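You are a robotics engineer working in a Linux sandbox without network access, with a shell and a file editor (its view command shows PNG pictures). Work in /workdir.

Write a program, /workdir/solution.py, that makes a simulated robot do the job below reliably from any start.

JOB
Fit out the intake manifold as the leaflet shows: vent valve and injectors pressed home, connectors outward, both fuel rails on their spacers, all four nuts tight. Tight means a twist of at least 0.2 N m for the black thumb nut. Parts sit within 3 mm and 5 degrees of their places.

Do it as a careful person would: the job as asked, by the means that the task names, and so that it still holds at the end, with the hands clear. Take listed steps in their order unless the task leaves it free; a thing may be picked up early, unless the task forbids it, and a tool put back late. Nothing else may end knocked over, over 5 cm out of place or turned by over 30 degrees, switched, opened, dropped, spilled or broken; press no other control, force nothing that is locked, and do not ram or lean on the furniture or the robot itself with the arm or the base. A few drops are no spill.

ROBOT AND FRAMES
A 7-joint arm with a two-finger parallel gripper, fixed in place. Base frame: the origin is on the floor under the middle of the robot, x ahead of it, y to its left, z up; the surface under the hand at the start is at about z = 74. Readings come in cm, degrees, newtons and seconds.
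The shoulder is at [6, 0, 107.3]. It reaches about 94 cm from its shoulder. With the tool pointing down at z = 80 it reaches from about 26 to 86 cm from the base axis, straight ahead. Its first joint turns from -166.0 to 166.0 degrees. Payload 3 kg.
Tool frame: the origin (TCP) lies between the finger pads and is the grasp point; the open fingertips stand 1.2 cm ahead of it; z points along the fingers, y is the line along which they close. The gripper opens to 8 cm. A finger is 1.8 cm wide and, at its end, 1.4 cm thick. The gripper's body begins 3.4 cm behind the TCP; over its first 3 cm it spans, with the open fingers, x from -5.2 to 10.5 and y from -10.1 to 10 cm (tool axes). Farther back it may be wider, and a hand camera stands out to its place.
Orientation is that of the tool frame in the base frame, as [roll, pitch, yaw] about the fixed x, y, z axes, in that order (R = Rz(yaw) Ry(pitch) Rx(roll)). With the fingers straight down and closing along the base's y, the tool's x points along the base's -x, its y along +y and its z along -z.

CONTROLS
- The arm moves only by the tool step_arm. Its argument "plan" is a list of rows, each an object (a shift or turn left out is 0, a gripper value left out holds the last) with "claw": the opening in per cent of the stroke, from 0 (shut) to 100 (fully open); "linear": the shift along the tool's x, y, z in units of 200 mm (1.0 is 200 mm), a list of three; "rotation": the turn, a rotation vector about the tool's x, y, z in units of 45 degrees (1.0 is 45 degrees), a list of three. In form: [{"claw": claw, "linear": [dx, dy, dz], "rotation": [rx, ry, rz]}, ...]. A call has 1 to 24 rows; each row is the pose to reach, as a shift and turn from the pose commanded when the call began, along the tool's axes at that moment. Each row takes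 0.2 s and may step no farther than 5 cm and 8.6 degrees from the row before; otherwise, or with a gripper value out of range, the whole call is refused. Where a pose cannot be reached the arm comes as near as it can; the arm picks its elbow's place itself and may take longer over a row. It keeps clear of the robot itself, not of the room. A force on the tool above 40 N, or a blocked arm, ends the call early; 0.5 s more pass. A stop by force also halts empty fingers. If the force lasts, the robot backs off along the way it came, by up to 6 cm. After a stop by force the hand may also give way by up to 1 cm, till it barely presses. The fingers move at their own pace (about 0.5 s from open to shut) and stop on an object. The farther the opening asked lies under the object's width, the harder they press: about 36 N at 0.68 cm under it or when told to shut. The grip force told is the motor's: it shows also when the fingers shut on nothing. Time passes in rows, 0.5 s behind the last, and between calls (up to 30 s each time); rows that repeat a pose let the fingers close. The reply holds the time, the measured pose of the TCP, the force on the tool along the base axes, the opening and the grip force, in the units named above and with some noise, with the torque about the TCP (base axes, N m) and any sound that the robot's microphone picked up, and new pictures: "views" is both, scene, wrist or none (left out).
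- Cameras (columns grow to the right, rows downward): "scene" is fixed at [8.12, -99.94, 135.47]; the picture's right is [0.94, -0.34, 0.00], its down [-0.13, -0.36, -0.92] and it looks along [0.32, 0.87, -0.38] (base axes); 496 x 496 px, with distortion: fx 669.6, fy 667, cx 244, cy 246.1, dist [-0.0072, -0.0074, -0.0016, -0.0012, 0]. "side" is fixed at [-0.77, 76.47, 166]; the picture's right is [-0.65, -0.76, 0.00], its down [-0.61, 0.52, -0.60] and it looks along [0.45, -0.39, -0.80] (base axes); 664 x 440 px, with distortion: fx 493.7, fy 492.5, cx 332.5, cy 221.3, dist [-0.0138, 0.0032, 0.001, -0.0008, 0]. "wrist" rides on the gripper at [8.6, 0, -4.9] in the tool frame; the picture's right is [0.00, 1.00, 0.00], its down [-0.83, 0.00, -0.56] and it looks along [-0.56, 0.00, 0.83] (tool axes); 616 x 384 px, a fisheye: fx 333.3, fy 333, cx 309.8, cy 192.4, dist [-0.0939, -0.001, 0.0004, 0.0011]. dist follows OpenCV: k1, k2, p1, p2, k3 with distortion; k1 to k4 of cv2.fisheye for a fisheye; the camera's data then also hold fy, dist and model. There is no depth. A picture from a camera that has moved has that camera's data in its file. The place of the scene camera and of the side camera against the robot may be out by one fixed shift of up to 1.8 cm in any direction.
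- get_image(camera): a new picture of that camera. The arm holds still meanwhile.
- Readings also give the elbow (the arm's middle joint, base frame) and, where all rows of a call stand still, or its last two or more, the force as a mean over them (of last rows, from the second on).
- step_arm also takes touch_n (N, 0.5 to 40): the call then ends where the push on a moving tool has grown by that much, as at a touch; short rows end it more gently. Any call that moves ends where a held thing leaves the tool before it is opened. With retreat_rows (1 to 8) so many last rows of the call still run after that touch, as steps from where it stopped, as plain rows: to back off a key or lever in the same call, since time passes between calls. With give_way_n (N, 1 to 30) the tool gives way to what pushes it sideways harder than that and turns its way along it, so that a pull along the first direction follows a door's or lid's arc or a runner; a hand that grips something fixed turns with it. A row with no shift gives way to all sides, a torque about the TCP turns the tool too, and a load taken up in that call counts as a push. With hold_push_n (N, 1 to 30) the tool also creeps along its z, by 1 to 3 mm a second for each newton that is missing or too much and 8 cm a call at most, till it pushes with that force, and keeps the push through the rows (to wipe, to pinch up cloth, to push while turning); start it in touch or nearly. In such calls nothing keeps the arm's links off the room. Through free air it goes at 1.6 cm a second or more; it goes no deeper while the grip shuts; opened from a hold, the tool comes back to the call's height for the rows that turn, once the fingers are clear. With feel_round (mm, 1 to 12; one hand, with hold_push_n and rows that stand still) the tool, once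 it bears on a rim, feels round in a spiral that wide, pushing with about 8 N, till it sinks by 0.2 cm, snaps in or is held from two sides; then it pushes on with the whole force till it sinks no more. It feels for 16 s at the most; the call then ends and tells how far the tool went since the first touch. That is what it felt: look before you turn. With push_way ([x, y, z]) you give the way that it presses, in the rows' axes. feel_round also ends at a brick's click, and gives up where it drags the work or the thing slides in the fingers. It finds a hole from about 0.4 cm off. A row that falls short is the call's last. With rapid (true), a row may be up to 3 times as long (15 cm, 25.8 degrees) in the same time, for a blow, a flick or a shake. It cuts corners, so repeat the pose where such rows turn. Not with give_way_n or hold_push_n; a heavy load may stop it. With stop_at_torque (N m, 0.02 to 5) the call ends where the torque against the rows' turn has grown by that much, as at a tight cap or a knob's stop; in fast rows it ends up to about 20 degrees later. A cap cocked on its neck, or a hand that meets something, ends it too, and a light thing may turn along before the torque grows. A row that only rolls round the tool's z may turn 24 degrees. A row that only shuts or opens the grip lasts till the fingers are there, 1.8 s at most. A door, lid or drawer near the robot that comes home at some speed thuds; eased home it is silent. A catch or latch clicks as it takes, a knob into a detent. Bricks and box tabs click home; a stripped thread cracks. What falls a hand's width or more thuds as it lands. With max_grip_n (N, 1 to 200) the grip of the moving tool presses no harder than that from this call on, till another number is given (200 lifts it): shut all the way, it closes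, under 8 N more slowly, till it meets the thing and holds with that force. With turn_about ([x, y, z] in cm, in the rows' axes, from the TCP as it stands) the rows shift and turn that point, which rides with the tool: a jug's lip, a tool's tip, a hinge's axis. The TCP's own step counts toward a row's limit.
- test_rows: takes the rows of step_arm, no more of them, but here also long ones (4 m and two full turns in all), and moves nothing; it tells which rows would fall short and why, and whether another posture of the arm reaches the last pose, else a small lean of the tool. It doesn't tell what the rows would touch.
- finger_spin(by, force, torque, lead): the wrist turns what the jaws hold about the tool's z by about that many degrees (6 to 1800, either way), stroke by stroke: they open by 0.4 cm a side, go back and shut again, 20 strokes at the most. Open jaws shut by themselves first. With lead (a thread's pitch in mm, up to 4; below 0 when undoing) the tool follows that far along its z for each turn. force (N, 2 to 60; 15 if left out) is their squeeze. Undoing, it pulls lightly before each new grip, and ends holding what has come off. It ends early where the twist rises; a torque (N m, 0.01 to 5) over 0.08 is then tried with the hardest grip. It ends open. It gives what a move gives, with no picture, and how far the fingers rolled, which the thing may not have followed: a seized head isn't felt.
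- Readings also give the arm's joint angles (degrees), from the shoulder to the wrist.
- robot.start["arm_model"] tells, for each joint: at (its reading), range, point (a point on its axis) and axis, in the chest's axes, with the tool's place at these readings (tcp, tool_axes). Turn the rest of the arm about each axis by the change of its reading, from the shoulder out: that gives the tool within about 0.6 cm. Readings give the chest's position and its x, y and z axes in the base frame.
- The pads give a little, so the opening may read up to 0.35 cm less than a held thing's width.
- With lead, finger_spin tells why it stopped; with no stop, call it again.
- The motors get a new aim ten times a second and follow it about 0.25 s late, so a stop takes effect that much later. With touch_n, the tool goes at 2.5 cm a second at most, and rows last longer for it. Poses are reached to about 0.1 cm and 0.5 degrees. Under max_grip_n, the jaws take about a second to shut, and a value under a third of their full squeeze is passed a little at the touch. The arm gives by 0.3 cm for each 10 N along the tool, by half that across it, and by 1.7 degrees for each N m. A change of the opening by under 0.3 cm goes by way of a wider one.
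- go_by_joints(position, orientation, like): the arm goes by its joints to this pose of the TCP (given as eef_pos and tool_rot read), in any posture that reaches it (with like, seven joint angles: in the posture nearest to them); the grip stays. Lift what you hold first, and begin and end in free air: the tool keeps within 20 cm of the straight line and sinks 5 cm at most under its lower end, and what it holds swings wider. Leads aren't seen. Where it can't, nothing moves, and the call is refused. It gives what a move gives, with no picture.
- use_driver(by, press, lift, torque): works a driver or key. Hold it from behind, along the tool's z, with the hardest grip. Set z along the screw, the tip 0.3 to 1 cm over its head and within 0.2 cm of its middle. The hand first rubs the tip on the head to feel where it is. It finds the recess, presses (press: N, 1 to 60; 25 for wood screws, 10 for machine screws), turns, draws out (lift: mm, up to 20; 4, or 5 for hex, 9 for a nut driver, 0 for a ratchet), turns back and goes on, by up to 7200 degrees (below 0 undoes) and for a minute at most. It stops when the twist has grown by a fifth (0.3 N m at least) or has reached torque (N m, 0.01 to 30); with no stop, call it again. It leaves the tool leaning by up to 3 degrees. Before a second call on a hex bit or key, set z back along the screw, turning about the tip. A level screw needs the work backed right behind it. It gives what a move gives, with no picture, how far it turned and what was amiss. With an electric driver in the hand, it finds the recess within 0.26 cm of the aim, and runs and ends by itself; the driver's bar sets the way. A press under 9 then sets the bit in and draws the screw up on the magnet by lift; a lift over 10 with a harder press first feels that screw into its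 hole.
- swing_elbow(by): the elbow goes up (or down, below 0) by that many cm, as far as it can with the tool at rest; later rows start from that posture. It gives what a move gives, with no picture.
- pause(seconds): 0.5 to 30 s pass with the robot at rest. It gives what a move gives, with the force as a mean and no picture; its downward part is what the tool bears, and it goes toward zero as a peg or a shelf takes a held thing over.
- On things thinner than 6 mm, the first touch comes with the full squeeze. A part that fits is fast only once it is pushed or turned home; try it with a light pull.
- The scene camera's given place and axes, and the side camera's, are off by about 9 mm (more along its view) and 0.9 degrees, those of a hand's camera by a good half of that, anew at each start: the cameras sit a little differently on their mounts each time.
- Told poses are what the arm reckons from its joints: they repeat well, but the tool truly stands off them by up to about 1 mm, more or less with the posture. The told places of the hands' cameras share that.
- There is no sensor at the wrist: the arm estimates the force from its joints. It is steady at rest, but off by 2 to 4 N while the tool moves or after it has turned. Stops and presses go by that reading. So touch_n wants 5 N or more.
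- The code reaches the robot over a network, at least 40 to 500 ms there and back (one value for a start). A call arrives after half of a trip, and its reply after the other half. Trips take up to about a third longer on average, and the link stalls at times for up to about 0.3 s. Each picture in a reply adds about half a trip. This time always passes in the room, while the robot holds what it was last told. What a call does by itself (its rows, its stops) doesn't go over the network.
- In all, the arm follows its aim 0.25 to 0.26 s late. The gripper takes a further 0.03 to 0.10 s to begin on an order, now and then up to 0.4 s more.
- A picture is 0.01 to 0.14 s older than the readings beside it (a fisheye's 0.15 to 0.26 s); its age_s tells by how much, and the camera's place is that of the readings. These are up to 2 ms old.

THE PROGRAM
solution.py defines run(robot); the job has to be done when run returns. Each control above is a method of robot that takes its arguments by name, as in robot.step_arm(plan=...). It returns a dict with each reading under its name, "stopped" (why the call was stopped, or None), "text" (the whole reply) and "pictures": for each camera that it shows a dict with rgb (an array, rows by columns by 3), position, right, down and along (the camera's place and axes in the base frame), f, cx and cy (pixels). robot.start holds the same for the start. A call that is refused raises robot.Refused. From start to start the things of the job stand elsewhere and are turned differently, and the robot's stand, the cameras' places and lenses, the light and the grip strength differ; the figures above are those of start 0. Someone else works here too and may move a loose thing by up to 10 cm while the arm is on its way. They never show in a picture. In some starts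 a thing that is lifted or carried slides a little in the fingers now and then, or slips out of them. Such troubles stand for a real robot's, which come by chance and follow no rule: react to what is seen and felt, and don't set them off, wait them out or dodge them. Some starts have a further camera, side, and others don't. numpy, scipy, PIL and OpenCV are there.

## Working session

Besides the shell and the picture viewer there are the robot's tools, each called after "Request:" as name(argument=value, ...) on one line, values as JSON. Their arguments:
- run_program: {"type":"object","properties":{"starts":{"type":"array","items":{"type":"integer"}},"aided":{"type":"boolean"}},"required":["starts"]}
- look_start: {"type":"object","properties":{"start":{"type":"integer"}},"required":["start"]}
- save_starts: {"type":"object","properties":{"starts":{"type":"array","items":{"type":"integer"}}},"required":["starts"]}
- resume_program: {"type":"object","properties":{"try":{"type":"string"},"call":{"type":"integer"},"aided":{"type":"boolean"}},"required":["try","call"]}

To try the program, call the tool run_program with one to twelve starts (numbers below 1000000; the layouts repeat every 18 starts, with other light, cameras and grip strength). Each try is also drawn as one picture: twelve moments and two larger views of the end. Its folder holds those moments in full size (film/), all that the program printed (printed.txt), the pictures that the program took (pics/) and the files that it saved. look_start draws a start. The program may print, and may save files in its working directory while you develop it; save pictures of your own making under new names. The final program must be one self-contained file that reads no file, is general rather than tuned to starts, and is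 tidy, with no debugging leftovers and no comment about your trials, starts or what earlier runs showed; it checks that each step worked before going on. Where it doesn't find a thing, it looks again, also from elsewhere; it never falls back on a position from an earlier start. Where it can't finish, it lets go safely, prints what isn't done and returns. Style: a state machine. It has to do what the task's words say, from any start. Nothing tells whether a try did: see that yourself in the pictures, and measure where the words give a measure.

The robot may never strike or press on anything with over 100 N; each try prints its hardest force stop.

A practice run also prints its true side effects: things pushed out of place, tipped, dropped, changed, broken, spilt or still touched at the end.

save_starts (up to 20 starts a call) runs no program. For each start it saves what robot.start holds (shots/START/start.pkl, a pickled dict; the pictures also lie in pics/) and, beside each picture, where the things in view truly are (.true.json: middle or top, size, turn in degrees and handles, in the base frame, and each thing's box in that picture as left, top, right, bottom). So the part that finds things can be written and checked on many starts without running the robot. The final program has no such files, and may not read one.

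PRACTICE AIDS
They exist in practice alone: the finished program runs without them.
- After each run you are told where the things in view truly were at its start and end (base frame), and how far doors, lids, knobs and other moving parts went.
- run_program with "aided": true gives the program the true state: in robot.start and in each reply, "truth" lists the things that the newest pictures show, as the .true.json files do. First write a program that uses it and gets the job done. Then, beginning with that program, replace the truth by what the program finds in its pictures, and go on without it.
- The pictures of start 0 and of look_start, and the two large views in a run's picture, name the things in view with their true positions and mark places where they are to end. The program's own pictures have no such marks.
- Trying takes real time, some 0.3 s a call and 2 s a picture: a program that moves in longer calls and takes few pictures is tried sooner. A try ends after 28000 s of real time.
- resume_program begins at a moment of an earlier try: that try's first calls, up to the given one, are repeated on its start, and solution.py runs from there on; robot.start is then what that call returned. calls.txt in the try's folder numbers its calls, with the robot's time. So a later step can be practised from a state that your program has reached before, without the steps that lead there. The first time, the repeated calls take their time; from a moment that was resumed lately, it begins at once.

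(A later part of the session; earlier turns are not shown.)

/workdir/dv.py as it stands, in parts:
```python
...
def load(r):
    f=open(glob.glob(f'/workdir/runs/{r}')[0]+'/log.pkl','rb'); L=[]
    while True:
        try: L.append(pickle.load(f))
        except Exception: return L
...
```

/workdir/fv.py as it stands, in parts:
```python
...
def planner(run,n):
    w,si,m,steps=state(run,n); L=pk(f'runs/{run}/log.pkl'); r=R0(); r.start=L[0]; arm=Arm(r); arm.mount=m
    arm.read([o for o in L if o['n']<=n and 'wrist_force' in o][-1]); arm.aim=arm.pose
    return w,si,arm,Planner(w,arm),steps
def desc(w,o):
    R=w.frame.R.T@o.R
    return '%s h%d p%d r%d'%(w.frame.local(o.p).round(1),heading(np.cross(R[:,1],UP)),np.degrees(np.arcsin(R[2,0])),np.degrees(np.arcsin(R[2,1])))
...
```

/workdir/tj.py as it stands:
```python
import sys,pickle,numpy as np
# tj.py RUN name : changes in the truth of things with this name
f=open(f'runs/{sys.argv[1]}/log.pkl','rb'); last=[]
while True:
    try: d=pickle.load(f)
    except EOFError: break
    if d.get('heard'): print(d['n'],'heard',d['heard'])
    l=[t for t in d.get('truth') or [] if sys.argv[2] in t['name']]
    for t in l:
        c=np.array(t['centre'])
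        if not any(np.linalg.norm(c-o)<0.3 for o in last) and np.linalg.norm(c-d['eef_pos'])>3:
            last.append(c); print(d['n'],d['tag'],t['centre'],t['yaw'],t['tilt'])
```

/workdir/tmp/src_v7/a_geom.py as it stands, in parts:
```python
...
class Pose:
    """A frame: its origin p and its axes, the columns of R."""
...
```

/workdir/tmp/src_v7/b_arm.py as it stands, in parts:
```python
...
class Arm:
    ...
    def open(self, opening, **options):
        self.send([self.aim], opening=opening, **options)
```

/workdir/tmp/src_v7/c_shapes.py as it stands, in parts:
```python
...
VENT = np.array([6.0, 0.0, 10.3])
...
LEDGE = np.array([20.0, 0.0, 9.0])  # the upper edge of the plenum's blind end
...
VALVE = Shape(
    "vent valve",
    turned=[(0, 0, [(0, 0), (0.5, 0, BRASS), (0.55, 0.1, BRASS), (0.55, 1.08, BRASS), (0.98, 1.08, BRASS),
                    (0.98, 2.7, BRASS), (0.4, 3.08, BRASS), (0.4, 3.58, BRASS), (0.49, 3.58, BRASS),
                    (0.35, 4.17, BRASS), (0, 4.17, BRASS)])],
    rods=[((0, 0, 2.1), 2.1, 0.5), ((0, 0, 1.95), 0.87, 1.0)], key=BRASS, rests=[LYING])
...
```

```bash
cd /workdir && python3 ls.py 033_start142 0:500 s | tail -8; python3 tj.py 033_start142 inj | tail -12; python3 ls.py 033_start142 246:300 v | cut -c1-150
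```

```text
143 inj .71[-28.5 17.1 .7] t90 c1.8 p0 H.77/-16 >c0.4 H.80/-16 [.03 -.03 -.17] snap C.68 [-.09 -.01 -.12] [-.4 .5 -.9] y134.0/-46
171 inj .71[-43.5 5.8 .9] t91 c2.2 p0 H.81/20 H.82/0 >c0.0 H.81/0 [.1 -.04 -.2] snap C.71 [. -.05 -.16] [-.1 -.1 -.2] y-45.0/135
203 inj .77[-43.8 -12.7 .8] t91 c1.9 p0r1 H.75/-18 >c1.2 H.81/-18 felt [-.01 .09 -.24] snap C.73 [.07 -.12 -.2] [-.3 -.6 -1.] y-46.0/134
229 inj .75[-20.4 -18.4 .9] t90 c9.0 p0 MOVE_ASIDE SEARCH
242 inj .67[-43.9 -5.8 .9] t90 c2.3 p0 H.86/21 H.82/-0 >c0.0 | SETBACK the injector slipped out SEARCH SURVEY
285 inj .62[-9.6 18.6 .9] t91 c9.7 p0 MOVE_ASIDE | SETBACK the injector slipped out SEARCH
299 inj .62[-14.7 15.6 .9] t90 c9.7 p-9 MOVE_ASIDE SEARCH
314 inj .71[-44. 6.1 .9] t91 c2.3 p0 H.85/21 H.82/3 >c0.2 H.82/4 felt [-.1 .2 -.26] snap C.73 [.04 -.11 -.17] [-.6 -.4 1.3] y-44.0/136 ADJUST C.73 [-.02 -.16 -.16] [-.8 .2 -.3] y-45.0/135 SURVEY C.20 [.35 -.06 -.92] [-5.5 -6.2 156.9] SURVEY C.22 [.46 -.03 -.75] [-9.3 -6.8 161.4] SURVEY LEAVE
221 heard snap
227 FIT [38.3, 25.3, 82.3] -46.0 0
239 MOVE_ASIDE [22.9, 48.1, 74.9] -168.0 90
261 heard thud
261 FIT [-9.4, -47.5, 6.0] -57.0 67
262 RECOVER [-1.1, -55.0, 0.9] -25.0 90
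293 MOVE_ASIDE [58.6, 42.5, 74.9] -149.0 90
310 MOVE_ASIDE [31.2, 56.7, 74.9] -149.0 90
338 heard snap
344 heard pop
345 FIT [46.2, 17.4, 82.3] -44.0 0
353 heard snap

  #246 1 {max_grip_n: 3} p=[22.85 48.84 75.68] F=[-.1 -.1 -.7] gap=3.54/6
  #247 1 {max_grip_n: 200} p=[22.85 48.84 75.68] F=[.3 -.1 -.6] gap=3.46/42
  #248 4 p=[22.87 48.8 78.64] F=[-1.3 -1.6 -2.7] gap=3.46/42
== RIGHT injector t=705
  #249 24 p=[61.08 17.85 91.0] F=[-2.5 .1 -2.0] gap=3.45/42
  #250 12 p=[73.61 6.59 85.47] F=[-2.1 -.8 .2] gap=3.45/42
  #251 3 {max_grip_n: 3} p=[73.61 6.59 85.46] F=[-1.2 -.8 .4] gap=3.54/6
  #252 11 {touch_n: 14} p=[73.62 6.56 80.8] F=[-.7 -1.0 -1.6] gap=3.54/4
  #253 1 {max_grip_n: 200} p=[73.62 6.56 80.8] F=[-1.4 -1.0 -2.2] gap=3.45/40
  #254 8P p=[74.19 6.03 85.45] F=[-.1 .7 -6.4] gap=3.45/40
hold .86 [-.07 .86 .76] slant 21.1 [.19 10.36] at [22.3 .7 9.9] t21 TRUE [.08 .07 -.01] t19 y134.0/-45
  #255 24 p=[74.03 3.85 88.33] F=[5.3 1.2 -6.1] gap=3.45/41
  #256 4 p=[73.98 3.77 86.21] F=[4.9 .1 -3.1] gap=3.45/40
  #257 3 {max_grip_n: 3} p=[73.98 3.78 86.21] F=[5.2 .0 -3.7] gap=3.54/5
  #258 11 {touch_n: 14} p=[72.19 5.62 86.79] F=[1.4 -.6 -2.2] gap=3.54/6
  #259 1 {max_grip_n: 200} p=[72.19 5.63 86.78] F=[.8 .2 -2.1] gap=3.45/40
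  #260 5P p=[72.78 5.03 86.2] F=[.1 1.7 -.3] gap=3.45/40
hold .82 [-.25 .85 .8] slant -.3 [.03 .4] at [21.9 -1. 10.6] t8 TRUE [.17 -.02 -.05] t5 y-45.0/135
== FIT injector t=740
placing c0.0 [-5.59 -10.2 5.] [-5.8 -11.1 9.8] h0 p0 r0
  #261 22 p=[58.59 20.64 92.66] F=[-1.3 .6 .0] gap=0.00/32 row 16: the held thing left the tool; the commanded pose is {heard: thud}
SETBACK the injector slipped out
== RECOVER injector t=746
  #262 1 p=[58.69 20.47 92.76] F=[.6 2.6 .6] gap=1.00/0
  #263 4 p=[58.96 20.29 98.23] F=[-1.2 2.8 -4.0] gap=1.00/0
== SEARCH injector t=748
  #264 go_by_joints p=[57.97 21.35 103.89] F=[.2 1.1 -3.3] gap=1.00/0
  #265 5P p=[57.97 21.36 103.87] F=[.2 1.3 -2.7] gap=8.00/0
  #266 go_by_joints p=[58.69 19.43 103.86] F=[-7.2 -.1 1.2] gap=8.00/0
  #267 5P p=[58.82 19.37 103.87] F=[-4.2 -.4 .0] gap=8.00/0
  #268 11P p=[55.51 17.58 114.35] F=[-4.7 1.2 .5] gap=8.00/0
  #269 go_by_joints p=[62.71 22.04 114.35] F=[-5.6 -.8 2.0] gap=8.00/0
  #270 5P p=[62.73 22.13 114.36] F=[-5.4 -1.7 .9] gap=8.00/0
== SURVEY injector t=769
  #271 go_by_joints p=[36.35 18.48 114.35] F=[-3.1 1.3 1.3] gap=8.00/0
  #272 7P p=[36.3 18.43 103.6] F=[-3.9 .4 2.1] gap=8.00/0
  #273 12P p=[23.86 45.1 103.61] F=[-4.8 -1.0 -.1] gap=8.00/0
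  #274 12P p=[53.95 57.93 102.6] F=[-6.1 -1.5 .5] gap=8.00/0
  #275 12P p=[73.63 31.57 102.59] F=[-5.5 1.9 .5] gap=8.00/0
  #276 12P p=[87.54 9.14 98.45] F=[-3.9 .8 2.1] gap=8.00/0
  #277 13P p=[77.15 -23.46 100.93] F=[-.8 1.6 .3] gap=8.00/0
  #278 11P p=[57.72 -3.76 103.56] F=[-2.7 .5 1.5] gap=8.00/0
  #279 16P p=[57.88 .21 103.61] F=[.5 -.3 -1.1] gap=8.00/0
  #280 10P p=[80.59 -6.86 100.9] F=[-.1 3.1 -.5] gap=8.00/0
  #281 12P p=[86.16 17.46 98.45] F=[-.1 -.3 .3] gap=8.00/0
  #282 12P p=[68.47 40.88 102.61] F=[-.1 .8 -.8] gap=8.00/0
  #283 12P p=[45.32 64.1 102.68] F=[-1.6 .3 -1.0] gap=8.00/0
  #284 12P p=[20.18 46.41 103.56] F=[-1.9 .7 -.1] gap=8.00/0
  #285 11P p=[34.04 21.62 103.55] F=[-3.0 1.4 -.7] gap=8.00/0
== CHOOSE t=820
== PICK injector t=820
  #286 go_by_joints p=[63.96 40.33 103.56] F=[-6.2 -1.0 3.4] gap=8.00/0
  #287 9P p=[64.08 40.22 82.61] F=[-4.6 -2.3 2.6] gap=8.00/0
confirm 3 .62 [.06 1.67] at [-9.6 18.6 .9] t91 TRUE [. -.04 .15] t90 y-119.0/64
grasp c9.7 w6.6/8.0 False [-9.4 17.8 1.4] h-89 p0 r0
  #288 4 p=[64.08 40.22 82.62] F=[-4.4 -2.0 1.5] gap=8.00/0
  #289 15 {touch_n: 7} p=[64.08 40.28 75.57] F=[.0 1.1 1.3] gap=8.00/0
  #290 1 {max_grip_n: 3} p=[64.08 40.28 75.58] F=[-.1 .6 1.5] gap=6.57/3
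  #291 1 {max_grip_n: 200} p=[64.08 40.28 75.58] F=[-.4 .9 1.1] gap=6.44/39
  #292 4 p=[64.07 40.19 78.56] F=[.4 .3 -.6] gap=6.44/39
== MOVE_ASIDE injector t=859
  #293 22 p=[53.2 48.4 78.78] F=[.2 1.7 .0] gap=0.00/27 row 10: the held thing left the tool; the commanded pose is
SETBACK the injector slipped out
== RECOVER injector t=863
  #294 1 p=[53.29 48.29 78.8] F=[-.3 1.9 .1] gap=1.00/0
  #295 4 p=[53.28 48.28 84.31] F=[.2 .7 -1.1] gap=1.00/0
== SEARCH injector t=866
  #296 go_by_joints p=[52.5 49.65 94.87] F=[3.6 4.0 -2.5] gap=1.00/0
  #297 5P p=[52.51 49.65 94.86] F=[2.9 2.8 -2.5] gap=8.00/0
  #298 go_by_joints p=[54.07 48.17 94.81] F=[-1.2 .4 -.4] gap=8.00/0
  #299 5P p=[53.98 48.19 94.87] F=[-.3 1.9 -.8] gap=8.00/0
== CHOOSE injector t=880
== PICK injector t=880
  #300 go_by_joints p=[60.23 43.78 94.84] F=[-2.0 1.0 -1.5] gap=8.00/0
```

```bash
cd /workdir && cat dr.py; for r in 028 029 030 031 032 033; do python3 dr.py $r; done 2>&1 | cut -c1-200
```

```text
# all drops so far: where the hand was, where the part came to rest (manifold frame)
import glob,pickle,re,numpy as np,sys
np.set_printoptions(precision=1,suppress=True)
for d in sorted(glob.glob('runs/0[1-9]*')):
    if d<'runs/'+sys.argv[1]: continue
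    try: txt=open(d+'/log.txt').read()
    except: continue
    if 'slipped out' not in txt: continue
    S=[]
    try:
        f=open(d+'/states.pkl','rb')
        while True: S.append(pickle.load(f))
    except Exception: pass
    if not S: continue
    p,R=S[-1]['frame']; loc=lambda x:(np.array(x)-p)@R
    L=[]; f=open(d+'/log.pkl','rb')
    while True:
        try: x=pickle.load(f); x.pop('pictures',None); L.append(x)
        except Exception: break
    n=0
    for l in txt.split('\n'):
        m=re.match(r'  #(\d+)',l)
        if m: n=int(m[1])
        m=re.match(r'SETBACK the (.*) slipped out',l)
        if m:
            k=[i for i,x in enumerate(L) if x['n']==n][0]
            j=k
            while L[j-1]['finger_gap']<1.1: j-=1
            before=[t['centre'] for x in L[:max(1,j-1)] for t in x.get('truth') or [] if m[1] in t['name']]
            after=[t for x in L[k+2:k+14] for t in x.get('truth') or [] if m[1] in t['name'] and all(np.linalg.norm(np.array(t['centre'])-b)>0.25 for b in before)]
            print(d[5:],n,L[j]['tag'],m[1],'g%.0f'%L[j-1].get('grip_force',-1),'from',loc(L[j-1]['eef_pos']),'stop',loc(L[j]['eef_pos']),'->',(loc(after[0]['centre']),after[0]['tilt']) if after else '?')
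028_start121 126 RIGHT injector g0 from [21.2  1.  10.7] stop [21.3  1.  10.7] -> (array([22.2,  2.3,  0.9]), 90)
028_start121 355 MOVE_ASIDE spacer g38 from [23.  -4.3  5. ] stop [30.3 -1.6  7.9] -> (array([25.5, -5.9,  1.6]), 89)
032_start133 235 RIGHT injector g4 from [21.3 -0.  12.7] stop [21.3 -0.1  9.1] -> (array([25.7, -3.6,  1.5]), 90)
032_start134 225 RIGHT injector g36 from [-47.8 -11.2   5.5] stop [-26.4  -0.4  13. ] -> (array([-33.8,  -4.2,   3.5]), 58)
032_start134 302 FIT injector g34 from [22.1 -0.8 11.2] stop [ 0.9  0.2 17.8] -> (array([ 8.7, -8. ,  4. ]), 155)
032_start139 130 RIGHT injector g0 from [21.3  1.1 10.5] stop [21.3  1.1 10.5] -> (array([22.4,  3.9,  0.9]), 97)
032_start139 327 MOVE_ASIDE injector g0 from [-36.   13.3   4.1] stop [-36.   13.3   4.1] -> (array([-36.6,  13.2,   0.8]), 90)
032_start139 543 FIT nut g23 from [ 10.6 -14.7  10.7] stop [10.6 -6.  17.9] -> (array([ 11.3, -58.1, -68.7]), 180)
033_start135 249 MOVE_ASIDE injector g26 from [-30.8  29.7   4.5] stop [-39.3  21.5   5.6] -> (array([-33.5,  27. ,   0.8]), 90)
033_start138 594 FIT nut g29 from [ 5.8 15.9 10.6] stop [-10.6  15.8  15.1] -> (array([-3. , 20.4,  0.7]), 180)
033_start138 636 FIT nut g29 from [-38.9  16.7   4.9] stop [-11.3   9.8  18.4] -> (array([-11.3,  16.3,   0.7]), 0)
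033_start141 228 PICK injector g32 from [-17.3  16.4   1.7] stop [-17.2  17.9   4.3] -> (array([-16.7,  15.6,   0.9]), 90)
033_start141 241 MOVE_ASIDE injector g31 from [-17.4  17.3   4.8] stop [-21.7  17.6  12.2] -> (array([-20.4,  15.8,   0.9]), 90)
033_start142 261 FIT injector g40 from [21.8 -1.  12. ] stop [ 0.8  0.  18.5] -> (array([ 12.1, -95.7, -73.3]), 90)
033_start142 293 MOVE_ASIDE injector g39 from [-9.2 17.7  4.4] stop [-22.7  15.8   4.6] -> (array([-14.7,  15.5,   0.7]), 90)
033_start151 144 RIGHT injector g21 from [21.4  1.1  6.6] stop [22.2  1.1 11.3] -> (array([23.4,  7. ,  1.2]), 106)
033_start151 156 PICK injector g21 from [-43.  -11.5   1.5] stop [-43.  -11.5   4.5] -> (array([-43.3, -11.3,   0.8]), 90)
033_start151 265 MOVE_ASIDE injector g0 from [25.7  6.1  4.8] stop [25.7  6.1  4.8] -> (array([24.8,  5.4,  1.6]), 90)
033_start151 334 PICK injector g22 from [-44.   -5.3   1.5] stop [-44.   -5.3   4.5] -> ?
033_start151 355 RIGHT injector g22 from [23.5 11.2  9.4] stop [23.6 -0.8 12.3] -> (array([22. ,  1.1,  1.6]), 90)
033_start151 382 RIGHT injector g22 from [44.1  9.4  4.8] stop [36.1  8.4  6.2] -> (array([41.8,  9.7,  0.8]), 90)
033_start151 654 FIT nut g23 from [ 37.8 -18.4   4.9] stop [15.5 -0.1 12.4] -> (array([24.9,  0.2,  1.5]), 0)
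033_start152 212 PICK injector g25 from [-44.4  10.3   1.4] stop [-44.4  10.3   4.4] -> (array([-43.9,   9.1,   0.9]), 90)
033_start152 317 RIGHT injector g26 from [21.3  0.9  6.6] stop [22.1  0.9 11.3] -> (array([20.5,  1.3,  0.9]), 90)
033_start152 329 PICK injector g27 from [21.   2.1  1.9] stop [22.8  1.6  4.4] -> (array([22.3,  1.3,  3.2]), 92)
033_start152 358 RIGHT injector g25 from [-44.2   4.4   4.4] stop [-35.3   1.9   6.1] -> (array([-43.2,   3.7,   0.9]), 90)
033_start152 578 PICK fuel rail g27 from [-38.8  19.3   1.6] stop [-38.8  19.2   4.6] -> ?
033_start152 627 FIT nut g25 from [24.4 -8.4  6. ] stop [11.3 -7.9 19. ] -> (array([10.9, -5.8,  9.6]), 108)
033_start152 788 FIT nut g26 from [ 7.7 16.  13. ] stop [-11.3  13.3  16.5] -> ?
032_start133 235 RIGHT injector g4 from [21.3 -0.  12.7] stop [21.3 -0.1  9.1] -> (array([25.7, -3.6,  1.5]), 90)
032_start134 225 RIGHT injector g36 from [-47.8 -11.2   5.5] stop [-26.4  -0.4  13. ] -> (array([-33.8,  -4.2,   3.5]), 58)
032_start134 302 FIT injector g34 from [22.1 -0.8 11.2] stop [ 0.9  0.2 17.8] -> (array([ 8.7, -8. ,  4. ]), 155)
032_start139 130 RIGHT injector g0 from [21.3  1.1 10.5] stop [21.3  1.1 10.5] -> (array([22.4,  3.9,  0.9]), 97)
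032_start139 327 MOVE_ASIDE injector g0 from [-36.   13.3   4.1] stop [-36.   13.3   4.1] -> (array([-36.6,  13.2,   0.8]), 90)
032_start139 543 FIT nut g23 from [ 10.6 -14.7  10.7] stop [10.6 -6.  17.9] -> (array([ 11.3, -58.1, -68.7]), 180)
033_start135 249 MOVE_ASIDE injector g26 from [-30.8  29.7   4.5] stop [-39.3  21.5   5.6] -> (array([-33.5,  27. ,   0.8]), 90)
033_start138 594 FIT nut g29 from [ 5.8 15.9 10.6] stop [-10.6  15.8  15.1] -> (array([-3. , 20.4,  0.7]), 180)
033_start138 636 FIT nut g29 from [-38.9  16.7   4.9] stop [-11.3   9.8  18.4] -> (array([-11.3,  16.3,   0.7]), 0)
033_start141 228 PICK injector g32 from [-17.3  16.4   1.7] stop [-17.2  17.9   4.3] -> (array([-16.7,  15.6,   0.9]), 90)
033_start141 241 MOVE_ASIDE injector g31 from [-17.4  17.3   4.8] stop [-21.7  17.6  12.2] -> (array([-20.4,  15.8,   0.9]), 90)
033_start142 261 FIT injector g40 from [21.8 -1.  12. ] stop [ 0.8  0.  18.5] -> (array([ 12.1, -95.7, -73.3]), 90)
033_start142 293 MOVE_ASIDE injector g39 from [-9.2 17.7  4.4] stop [-22.7  15.8   4.6] -> (array([-14.7,  15.5,   0.7]), 90)
033_start151 144 RIGHT injector g21 from [21.4  1.1  6.6] stop [22.2  1.1 11.3] -> (array([23.4,  7. ,  1.2]), 106)
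033_start151 156 PICK injector g21 from [-43.  -11.5   1.5] stop [-43.  -11.5   4.5] -> (array([-43.3, -11.3,   0.8]), 90)
033_start151 265 MOVE_ASIDE injector g0 from [25.7  6.1  4.8] stop [25.7  6.1  4.8] -> (array([24.8,  5.4,  1.6]), 90)
033_start151 334 PICK injector g22 from [-44.   -5.3   1.5] stop [-44.   -5.3   4.5] -> ?
033_start151 355 RIGHT injector g22 from [23.5 11.2  9.4] stop [23.6 -0.8 12.3] -> (array([22. ,  1.1,  1.6]), 90)
033_start151 382 RIGHT injector g22 from [44.1  9.4  4.8] stop [36.1  8.4  6.2] -> (array([41.8,  9.7,  0.8]), 90)
033_start151 654 FIT nut g23 from [ 37.8 -18.4   4.9] stop [15.5 -0.1 12.4] -> (array([24.9,  0.2,  1.5]), 0)
033_start152 212 PICK injector g25 from [-44.4  10.3   1.4] stop [-44.4  10.3   4.4] -> (array([-43.9,   9.1,   0.9]), 90)
033_start152 317 RIGHT injector g26 from [21.3  0.9  6.6] stop [22.1  0.9 11.3] -> (array([20.5,  1.3,  0.9]), 90)
033_start152 329 PICK injector g27 from [21.   2.1  1.9] stop [22.8  1.6  4.4] -> (array([22.3,  1.3,  3.2]), 92)
033_start152 358 RIGHT injector g25 from [-44.2   4.4   4.4] stop [-35.3   1.9   6.1] -> (array([-43.2,   3.7,   0.9]), 90)
033_start152 578 PICK fuel rail g27 from [-38.8  19.3   1.6] stop [-38.8  19.2   4.6] -> ?
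033_start152 627 FIT nut g25 from [24.4 -8.4  6. ] stop [11.3 -7.9 19. ] -> (array([10.9, -5.8,  9.6]), 108)
033_start152 788 FIT nut g26 from [ 7.7 16.  13. ] stop [-11.3  13.3  16.5] -> ?
032_start133 235 RIGHT injector g4 from [21.3 -0.  12.7] stop [21.3 -0.1  9.1] -> (array([25.7, -3.6,  1.5]), 90)
032_start134 225 RIGHT injector g36 from [-47.8 -11.2   5.5] stop [-26.4  -0.4  13. ] -> (array([-33.8,  -4.2,   3.5]), 58)
032_start134 302 FIT injector g34 from [22.1 -0.8 11.2] stop [ 0.9  0.2 17.8] -> (array([ 8.7, -8. ,  4. ]), 155)
032_start139 130 RIGHT injector g0 from [21.3  1.1 10.5] stop [21.3  1.1 10.5] -> (array([22.4,  3.9,  0.9]), 97)
032_start139 327 MOVE_ASIDE injector g0 from [-36.   13.3   4.1] stop [-36.   13.3   4.1] -> (array([-36.6,  13.2,   0.8]), 90)
032_start139 543 FIT nut g23 from [ 10.6 -14.7  10.7] stop [10.6 -6.  17.9] -> (array([ 11.3, -58.1, -68.7]), 180)
033_start135 249 MOVE_ASIDE injector g26 from [-30.8  29.7   4.5] stop [-39.3  21.5   5.6] -> (array([-33.5,  27. ,   0.8]), 90)
033_start138 594 FIT nut g29 from [ 5.8 15.9 10.6] stop [-10.6  15.8  15.1] -> (array([-3. , 20.4,  0.7]), 180)
033_start138 636 FIT nut g29 from [-38.9  16.7   4.9] stop [-11.3   9.8  18.4] -> (array([-11.3,  16.3,   0.7]), 0)
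033_start141 228 PICK injector g32 from [-17.3  16.4   1.7] stop [-17.2  17.9   4.3] -> (array([-16.7,  15.6,   0.9]), 90)
033_start141 241 MOVE_ASIDE injector g31 from [-17.4  17.3   4.8] stop [-21.7  17.6  12.2] -> (array([-20.4,  15.8,   0.9]), 90)
033_start142 261 FIT injector g40 from [21.8 -1.  12. ] stop [ 0.8  0.  18.5] -> (array([ 12.1, -95.7, -73.3]), 90)
033_start142 293 MOVE_ASIDE injector g39 from [-9.2 17.7  4.4] stop [-22.7  15.8   4.6] -> (array([-14.7,  15.5,   0.7]), 90)
033_start151 144 RIGHT injector g21 from [21.4  1.1  6.6] stop [22.2  1.1 11.3] -> (array([23.4,  7. ,  1.2]), 106)
033_start151 156 PICK injector g21 from [-43.  -11.5   1.5] stop [-43.  -11.5   4.5] -> (array([-43.3, -11.3,   0.8]), 90)
033_start151 265 MOVE_ASIDE injector g0 from [25.7  6.1  4.8] stop [25.7  6.1  4.8] -> (array([24.8,  5.4,  1.6]), 90)
033_start151 334 PICK injector g22 from [-44.   -5.3   1.5] stop [-44.   -5.3   4.5] -> ?
033_start151 355 RIGHT injector g22 from [23.5 11.2  9.4] stop [23.6 -0.8 12.3] -> (array([22. ,  1.1,  1.6]), 90)
033_start151 382 RIGHT injector g22 from [44.1  9.4  4.8] stop [36.1  8.4  6.2] -> (array([41.8,  9.7,  0.8]), 90)
033_start151 654 FIT nut g23 from [ 37.8 -18.4   4.9] stop [15.5 -0.1 12.4] -> (array([24.9,  0.2,  1.5]), 0)
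033_start152 212 PICK injector g25 from [-44.4  10.3   1.4] stop [-44.4  10.3   4.4] -> (array([-43.9,   9.1,   0.9]), 90)
033_start152 317 RIGHT injector g26 from [21.3  0.9  6.6] stop [22.1  0.9 11.3] -> (array([20.5,  1.3,  0.9]), 90)
033_start152 329 PICK injector g27 from [21.   2.1  1.9] stop [22.8  1.6  4.4] -> (array([22.3,  1.3,  3.2]), 92)
033_start152 358 RIGHT injector g25 from [-44.2   4.4   4.4] stop [-35.3   1.9   6.1] -> (array([-43.2,   3.7,   0.9]), 90)
033_start152 578 PICK fuel rail g27 from [-38.8  19.3   1.6] stop [-38.8  19.2   4.6] -> ?
033_start152 627 FIT nut g25 from [24.4 -8.4  6. ] stop [11.3 -7.9 19. ] -> (array([10.9, -5.8,  9.6]), 108)
033_start152 788 FIT nut g26 from [ 7.7 16.  13. ] stop [-11.3  13.3  16.5] -> ?
032_start133 235 RIGHT injector g4 from [21.3 -0.  12.7] stop [21.3 -0.1  9.1] -> (array([25.7, -3.6,  1.5]), 90)
032_start134 225 RIGHT injector g36 from [-47.8 -11.2   5.5] stop [-26.4  -0.4  13. ] -> (array([-33.8,  -4.2,   3.5]), 58)
032_start134 302 FIT injector g34 from [22.1 -0.8 11.2] stop [ 0.9  0.2 17.8] -> (array([ 8.7, -8. ,  4. ]), 155)
032_start139 130 RIGHT injector g0 from [21.3  1.1 10.5] stop [21.3  1.1 10.5] -> (array([22.4,  3.9,  0.9]), 97)
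032_start139 327 MOVE_ASIDE injector g0 from [-36.   13.3   4.1] stop [-36.   13.3   4.1] -> (array([-36.6,  13.2,   0.8]), 90)
032_start139 543 FIT nut g23 from [ 10.6 -14.7  10.7] stop [10.6 -6.  17.9] -> (array([ 11.3, -58.1, -68.7]), 180)
033_start135 249 MOVE_ASIDE injector g26 from [-30.8  29.7   4.5] stop [-39.3  21.5   5.6] -> (array([-33.5,  27. ,   0.8]), 90)
033_start138 594 FIT nut g29 from [ 5.8 15.9 10.6] stop [-10.6  15.8  15.1] -> (array([-3. , 20.4,  0.7]), 180)
033_start138 636 FIT nut g29 from [-38.9  16.7   4.9] stop [-11.3   9.8  18.4] -> (array([-11.3,  16.3,   0.7]), 0)
033_start141 228 PICK injector g32 from [-17.3  16.4   1.7] stop [-17.2  17.9   4.3] -> (array([-16.7,  15.6,   0.9]), 90)
033_start141 241 MOVE_ASIDE injector g31 from [-17.4  17.3   4.8] stop [-21.7  17.6  12.2] -> (array([-20.4,  15.8,   0.9]), 90)
033_start142 261 FIT injector g40 from [21.8 -1.  12. ] stop [ 0.8  0.  18.5] -> (array([ 12.1, -95.7, -73.3]), 90)
033_start142 293 MOVE_ASIDE injector g39 from [-9.2 17.7  4.4] stop [-22.7  15.8   4.6] -> (array([-14.7,  15.5,   0.7]), 90)
033_start151 144 RIGHT injector g21 from [21.4  1.1  6.6] stop [22.2  1.1 11.3] -> (array([23.4,  7. ,  1.2]), 106)
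033_start151 156 PICK injector g21 from [-43.  -11.5   1.5] stop [-43.  -11.5   4.5] -> (array([-43.3, -11.3,   0.8]), 90)
033_start151 265 MOVE_ASIDE injector g0 from [25.7  6.1  4.8] stop [25.7  6.1  4.8] -> (array([24.8,  5.4,  1.6]), 90)
033_start151 334 PICK injector g22 from [-44.   -5.3   1.5] stop [-44.   -5.3   4.5] -> ?
033_start151 355 RIGHT injector g22 from [23.5 11.2  9.4] stop [23.6 -0.8 12.3] -> (array([22. ,  1.1,  1.6]), 90)
033_start151 382 RIGHT injector g22 from [44.1  9.4  4.8] stop [36.1  8.4  6.2] -> (array([41.8,  9.7,  0.8]), 90)
033_start151 654 FIT nut g23 from [ 37.8 -18.4   4.9] stop [15.5 -0.1 12.4] -> (array([24.9,  0.2,  1.5]), 0)
033_start152 212 PICK injector g25 from [-44.4  10.3   1.4] stop [-44.4  10.3   4.4] -> (array([-43.9,   9.1,   0.9]), 90)
033_start152 317 RIGHT injector g26 from [21.3  0.9  6.6] stop [22.1  0.9 11.3] -> (array([20.5,  1.3,  0.9]), 90)
033_start152 329 PICK injector g27 from [21.   2.1  1.9] stop [22.8  1.6  4.4] -> (array([22.3,  1.3,  3.2]), 92)
033_start152 358 RIGHT injector g25 from [-44.2   4.4   4.4] stop [-35.3   1.9   6.1] -> (array([-43.2,   3.7,   0.9]), 90)
033_start152 578 PICK fuel rail g27 from [-38.8  19.3   1.6] stop [-38.8  19.2   4.6] -> ?
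033_start152 627 FIT nut g25 from [24.4 -8.4  6. ] stop [11.3 -7.9 19. ] -> (array([10.9, -5.8,  9.6]), 108)
033_start152 788 FIT nut g26 from [ 7.7 16.  13. ] stop [-11.3  13.3  16.5] -> ?
032_start133 235 RIGHT injector g4 from [21.3 -0.  12.7] stop [21.3 -0.1  9.1] -> (array([25.7, -3.6,  1.5]), 90)
032_start134 225 RIGHT injector g36 from [-47.8 -11.2   5.5] stop [-26.4  -0.4  13. ] -> (array([-33.8,  -4.2,   3.5]), 58)
032_start134 302 FIT injector g34 from [22.1 -0.8 11.2] stop [ 0.9  0.2 17.8] -> (array([ 8.7, -8. ,  4. ]), 155)
032_start139 130 RIGHT injector g0 from [21.3  1.1 10.5] stop [21.3  1.1 10.5] -> (array([22.4,  3.9,  0.9]), 97)
032_start139 327 MOVE_ASIDE injector g0 from [-36.   13.3   4.1] stop [-36.   13.3   4.1] -> (array([-36.6,  13.2,   0.8]), 90)
032_start139 543 FIT nut g23 from [ 10.6 -14.7  10.7] stop [10.6 -6.  17.9] -> (array([ 11.3, -58.1, -68.7]), 180)
033_start135 249 MOVE_ASIDE injector g26 from [-30.8  29.7   4.5] stop [-39.3  21.5   5.6] -> (array([-33.5,  27. ,   0.8]), 90)
033_start138 594 FIT nut g29 from [ 5.8 15.9 10.6] stop [-10.6  15.8  15.1] -> (array([-3. , 20.4,  0.7]), 180)
033_start138 636 FIT nut g29 from [-38.9  16.7   4.9] stop [-11.3   9.8  18.4] -> (array([-11.3,  16.3,   0.7]), 0)
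033_start141 228 PICK injector g32 from [-17.3  16.4   1.7] stop [-17.2  17.9   4.3] -> (array([-16.7,  15.6,   0.9]), 90)
033_start141 241 MOVE_ASIDE injector g31 from [-17.4  17.3   4.8] stop [-21.7  17.6  12.2] -> (array([-20.4,  15.8,   0.9]), 90)
033_start142 261 FIT injector g40 from [21.8 -1.  12. ] stop [ 0.8  0.  18.5] -> (array([ 12.1, -95.7, -73.3]), 90)
033_start142 293 MOVE_ASIDE injector g39 from [-9.2 17.7  4.4] stop [-22.7  15.8   4.6] -> (array([-14.7,  15.5,   0.7]), 90)
033_start151 144 RIGHT injector g21 from [21.4  1.1  6.6] stop [22.2  1.1 11.3] -> (array([23.4,  7. ,  1.2]), 106)
033_start151 156 PICK injector g21 from [-43.  -11.5   1.5] stop [-43.  -11.5   4.5] -> (array([-43.3, -11.3,   0.8]), 90)
033_start151 265 MOVE_ASIDE injector g0 from [25.7  6.1  4.8] stop [25.7  6.1  4.8] -> (array([24.8,  5.4,  1.6]), 90)
033_start151 334 PICK injector g22 from [-44.   -5.3   1.5] stop [-44.   -5.3   4.5] -> ?
033_start151 355 RIGHT injector g22 from [23.5 11.2  9.4] stop [23.6 -0.8 12.3] -> (array([22. ,  1.1,  1.6]), 90)
033_start151 382 RIGHT injector g22 from [44.1  9.4  4.8] stop [36.1  8.4  6.2] -> (array([41.8,  9.7,  0.8]), 90)
033_start151 654 FIT nut g23 from [ 37.8 -18.4   4.9] stop [15.5 -0.1 12.4] -> (array([24.9,  0.2,  1.5]), 0)
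033_start152 212 PICK injector g25 from [-44.4  10.3   1.4] stop [-44.4  10.3   4.4] -> (array([-43.9,   9.1,   0.9]), 90)
033_start152 317 RIGHT injector g26 from [21.3  0.9  6.6] stop [22.1  0.9 11.3] -> (array([20.5,  1.3,  0.9]), 90)
033_start152 329 PICK injector g27 from [21.   2.1  1.9] stop [22.8  1.6  4.4] -> (array([22.3,  1.3,  3.2]), 92)
033_start152 358 RIGHT injector g25 from [-44.2   4.4   4.4] stop [-35.3   1.9   6.1] -> (array([-43.2,   3.7,   0.9]), 90)
033_start152 578 PICK fuel rail g27 from [-38.8  19.3   1.6] stop [-38.8  19.2   4.6] -> ?
033_start152 627 FIT nut g25 from [24.4 -8.4  6. ] stop [11.3 -7.9 19. ] -> (array([10.9, -5.8,  9.6]), 108)
033_start152 788 FIT nut g26 from [ 7.7 16.  13. ] stop [-11.3  13.3  16.5] -> ?
033_start135 249 MOVE_ASIDE injector g26 from [-30.8  29.7   4.5] stop [-39.3  21.5   5.6] -> (array([-33.5,  27. ,   0.8]), 90)
033_start138 594 FIT nut g29 from [ 5.8 15.9 10.6] stop [-10.6  15.8  15.1] -> (array([-3. , 20.4,  0.7]), 180)
033_start138 636 FIT nut g29 from [-38.9  16.7   4.9] stop [-11.3   9.8  18.4] -> (array([-11.3,  16.3,   0.7]), 0)
033_start141 228 PICK injector g32 from [-17.3  16.4   1.7] stop [-17.2  17.9   4.3] -> (array([-16.7,  15.6,   0.9]), 90)
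033_start141 241 MOVE_ASIDE injector g31 from [-17.4  17.3   4.8] stop [-21.7  17.6  12.2] -> (array([-20.4,  15.8,   0.9]), 90)
033_start142 261 FIT injector g40 from [21.8 -1.  12. ] stop [ 0.8  0.  18.5] -> (array([ 12.1, -95.7, -73.3]), 90)
033_start142 293 MOVE_ASIDE injector g39 from [-9.2 17.7  4.4] stop [-22.7  15.8   4.6] -> (array([-14.7,  15.5,   0.7]), 90)
033_start151 144 RIGHT injector g21 from [21.4  1.1  6.6] stop [22.2  1.1 11.3] -> (array([23.4,  7. ,  1.2]), 106)
033_start151 156 PICK injector g21 from [-43.  -11.5   1.5] stop [-43.  -11.5   4.5] -> (array([-43.3, -11.3,   0.8]), 90)
033_start151 265 MOVE_ASIDE injector g0 from [25.7  6.1  4.8] stop [25.7  6.1  4.8] -> (array([24.8,  5.4,  1.6]), 90)
033_start151 334 PICK injector g22 from [-44.   -5.3   1.5] stop [-44.   -5.3   4.5] -> ?
033_start151 355 RIGHT injector g22 from [23.5 11.2  9.4] stop [23.6 -0.8 12.3] -> (array([22. ,  1.1,  1.6]), 90)
033_start151 382 RIGHT injector g22 from [44.1  9.4  4.8] stop [36.1  8.4  6.2] -> (array([41.8,  9.7,  0.8]), 90)
033_start151 654 FIT nut g23 from [ 37.8 -18.4   4.9] stop [15.5 -0.1 12.4] -> (array([24.9,  0.2,  1.5]), 0)
033_start152 212 PICK injector g25 from [-44.4  10.3   1.4] stop [-44.4  10.3   4.4] -> (array([-43.9,   9.1,   0.9]), 90)
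033_start152 317 RIGHT injector g26 from [21.3  0.9  6.6] stop [22.1  0.9 11.3] -> (array([20.5,  1.3,  0.9]), 90)
033_start152 329 PICK injector g27 from [21.   2.1  1.9] stop [22.8  1.6  4.4] -> (array([22.3,  1.3,  3.2]), 92)
033_start152 358 RIGHT injector g25 from [-44.2   4.4   4.4] stop [-35.3   1.9   6.1] -> (array([-43.2,   3.7,   0.9]), 90)
033_start152 578 PICK fuel rail g27 from [-38.8  19.3   1.6] stop [-38.8  19.2   4.6] -> ?
033_start152 627 FIT nut g25 from [24.4 -8.4  6. ] stop [11.3 -7.9 19. ] -> (array([10.9, -5.8,  9.6]), 108)
033_start152 788 FIT nut g26 from [ 7.7 16.  13. ] stop [-11.3  13.3  16.5] -> ?
```

```bash
cd /workdir && cat > g35.py <<'EOF'
from fv import *
import pickle
run,n=sys.argv[1],int(sys.argv[2])
w,si,arm,pl,steps=planner(run,n)
L=[]; f=open('runs/'+run+'/log.pkl','rb')
while True:
    try: x=pickle.load(f); x.pop('pictures',None); L.append(x)
    except Exception: break
k=[i for i,x in enumerate(L) if x['n']==n][0]
a=L[k-1]; b=L[k]
print([key for key in b])
start=Pose(a['eef_pos'],Rotation.from_euler('xyz',a['tool_rot'],degrees=True).as_matrix())
plan=(b.get('args') or b.get('kw'))['plan']
print('VENT',VENT,'valve h',VALVE.height,'LEDGE',LEDGE, a['time_s'],b['time_s'])
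for i,r in enumerate(plan):
    o=start@Pose(np.array(r['linear'])*20,Rotation.from_rotvec(np.radians(np.array(r['rotation'])*45)).as_matrix())
    print(i+1,desc(w,o))
print(b['text'][:600])
EOF
python3 g35.py 033_start142 261; python3 g35.py 032_start134 302 | head -30
```

```text
['stopped', 'text', 'time_s', 'eef_pos', 'tool_rot', 'wrist_force', 'torque', 'finger_gap', 'grip_force', 'joint angles', 'elbow', "joints allow a turn about the tool's z of", 'chest position', 'chest axes', 'heard', 'stopped in row 16', 'truth', 'tag', 'n', 'call', 'args']
VENT [ 6.   0.  10.3] valve h 4.17 LEDGE [20.  0.  9.] 739.8 745.6
1 [21.8 -1.  12.3] h0 p7 r0
2 [21.8 -1.  14.8] h0 p7 r0
3 [21.8 -0.8 15.3] h0 p7 r0
4 [21.8 -0.2 15.3] h0 p7 r0
5 [20.7 -0.1 15.3] h0 p7 r0
6 [18.1 -0.1 15.3] h0 p6 r0
7 [15.6 -0.1 15.3] h0 p6 r0
8 [13.5 -0.1 15.7] h0 p5 r0
9 [11.8 -0.2 17.3] h0 p5 r0
10 [ 9.9 -0.2 19. ] h0 p4 r0
11 [ 8.2 -0.2 20. ] h0 p4 r0
12 [ 5.7 -0.2 20. ] h0 p4 r0
13 [ 3.2 -0.2 20. ] h0 p3 r0
14 [ 1.5 -0.2 19. ] h0 p3 r0
15 [-0.4 -0.2 17.2] h0 p2 r0
16 [-2.1 -0.1 15.6] h0 p2 r0
17 [-4.3 -0.1 15.2] h0 p2 r0
18 [-5.6 -0.3 15.2] h0 p1 r0
19 [-5.8 -2.  15.2] h0 p1 r0
20 [-5.8 -4.5 15.2] h0 p1 r0
21 [-5.8 -7.1 15.1] h0 p0 r0
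22 [-5.8 -9.1 14.7] h0 p0 r0
time_s: 745.6
eef_pos: [58.59, 20.64, 92.66]
tool_rot: [-179.1, -3.3, 134.5]
wrist_force: [-1.3, 0.6, 0.0]
torque: [-0.11, -0.09, -0.15]
finger_gap: 0.0
grip_force: 32.0
joint angles: [62.9, 20.1, -43.4, 120.9, 22.1, 48.5, 51.0]
elbow: [18.61, 12.1, 134.9]
joints allow a turn about the tool's z of: [90.0, -270.0]
chest position: [0.0, 0.03, 107.3]
chest axes: [[1.0, 0.0001, 0.0], [-0.0001, 1.0, -0.0001], [0.0, 0.0001, 1.0]]
heard: thud
stopped in row 16: the held thing left the tool; the commanded pose is now the measured one
['stopped', 'text', 'time_s', 'eef_pos', 'tool_rot', 'wrist_force', 'torque', 'finger_gap', 'grip_force', 'joint angles', 'elbow', "joints allow a turn about the tool's z of", 'chest position', 'chest axes', 'stopped in row 15', 'truth', 'tag', 'n', 'call', 'args']
VENT [ 6.   0.  10.3] valve h 4.17 LEDGE [20.  0.  9.] 799.1 804.3
1 [22.1 -0.8 11.6] h179 p0 r0
2 [22.1 -0.7 13.4] h179 p0 r0
3 [21.8  0.1 14.3] h-179 p0 r0
4 [20.4  0.1 14.9] h-179 p-1 r0
5 [18.   0.2 14.9] h-178 p-2 r0
6 [15.5  0.2 14.9] h-177 p-3 r0
7 [13.2  0.2 15. ] h-176 p-5 r0
8 [11.5  0.2 16.4] h-176 p-5 r0
9 [ 9.7  0.2 18.1] h-175 p-6 r0
10 [ 7.9  0.2 19.6] h-175 p-7 r0
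11 [ 5.7  0.2 19.8] h-174 p-8 r0
12 [ 3.4  0.2 19.7] h-173 p-9 r0
13 [ 1.5  0.2 18.4] h-172 p-10 r0
14 [-0.3  0.2 16.7] h-172 p-11 r0
15 [-2.1  0.2 15.2] h-171 p-12 r0
16 [-4.4  0.2 15. ] h-171 p-13 r0
17 [-6.9  0.2 15. ] h-170 p-14 r0
18 [-9.4  0.2 15. ] h-169 p-15 r0
19 [-12.    0.2  15. ] h-168 p-16 r0
20 [-14.5   0.3  15. ] h-167 p-17 r0
21 [-16.2   0.1  15. ] h-167 p-18 r0
22 [-16.5  -1.4  15. ] h-166 p-19 r0
23 [-16.5  -3.9  15. ] h-166 p-19 r0
24 [-16.5  -6.4  15. ] h-165 p-20 r0
time_s: 804.3
eef_pos: [55.17, 17.07, 91.78]
tool_rot: [-179.6, 10.5, -37.2]
wrist_force: [-1.3, -1.0, -2.9]
```

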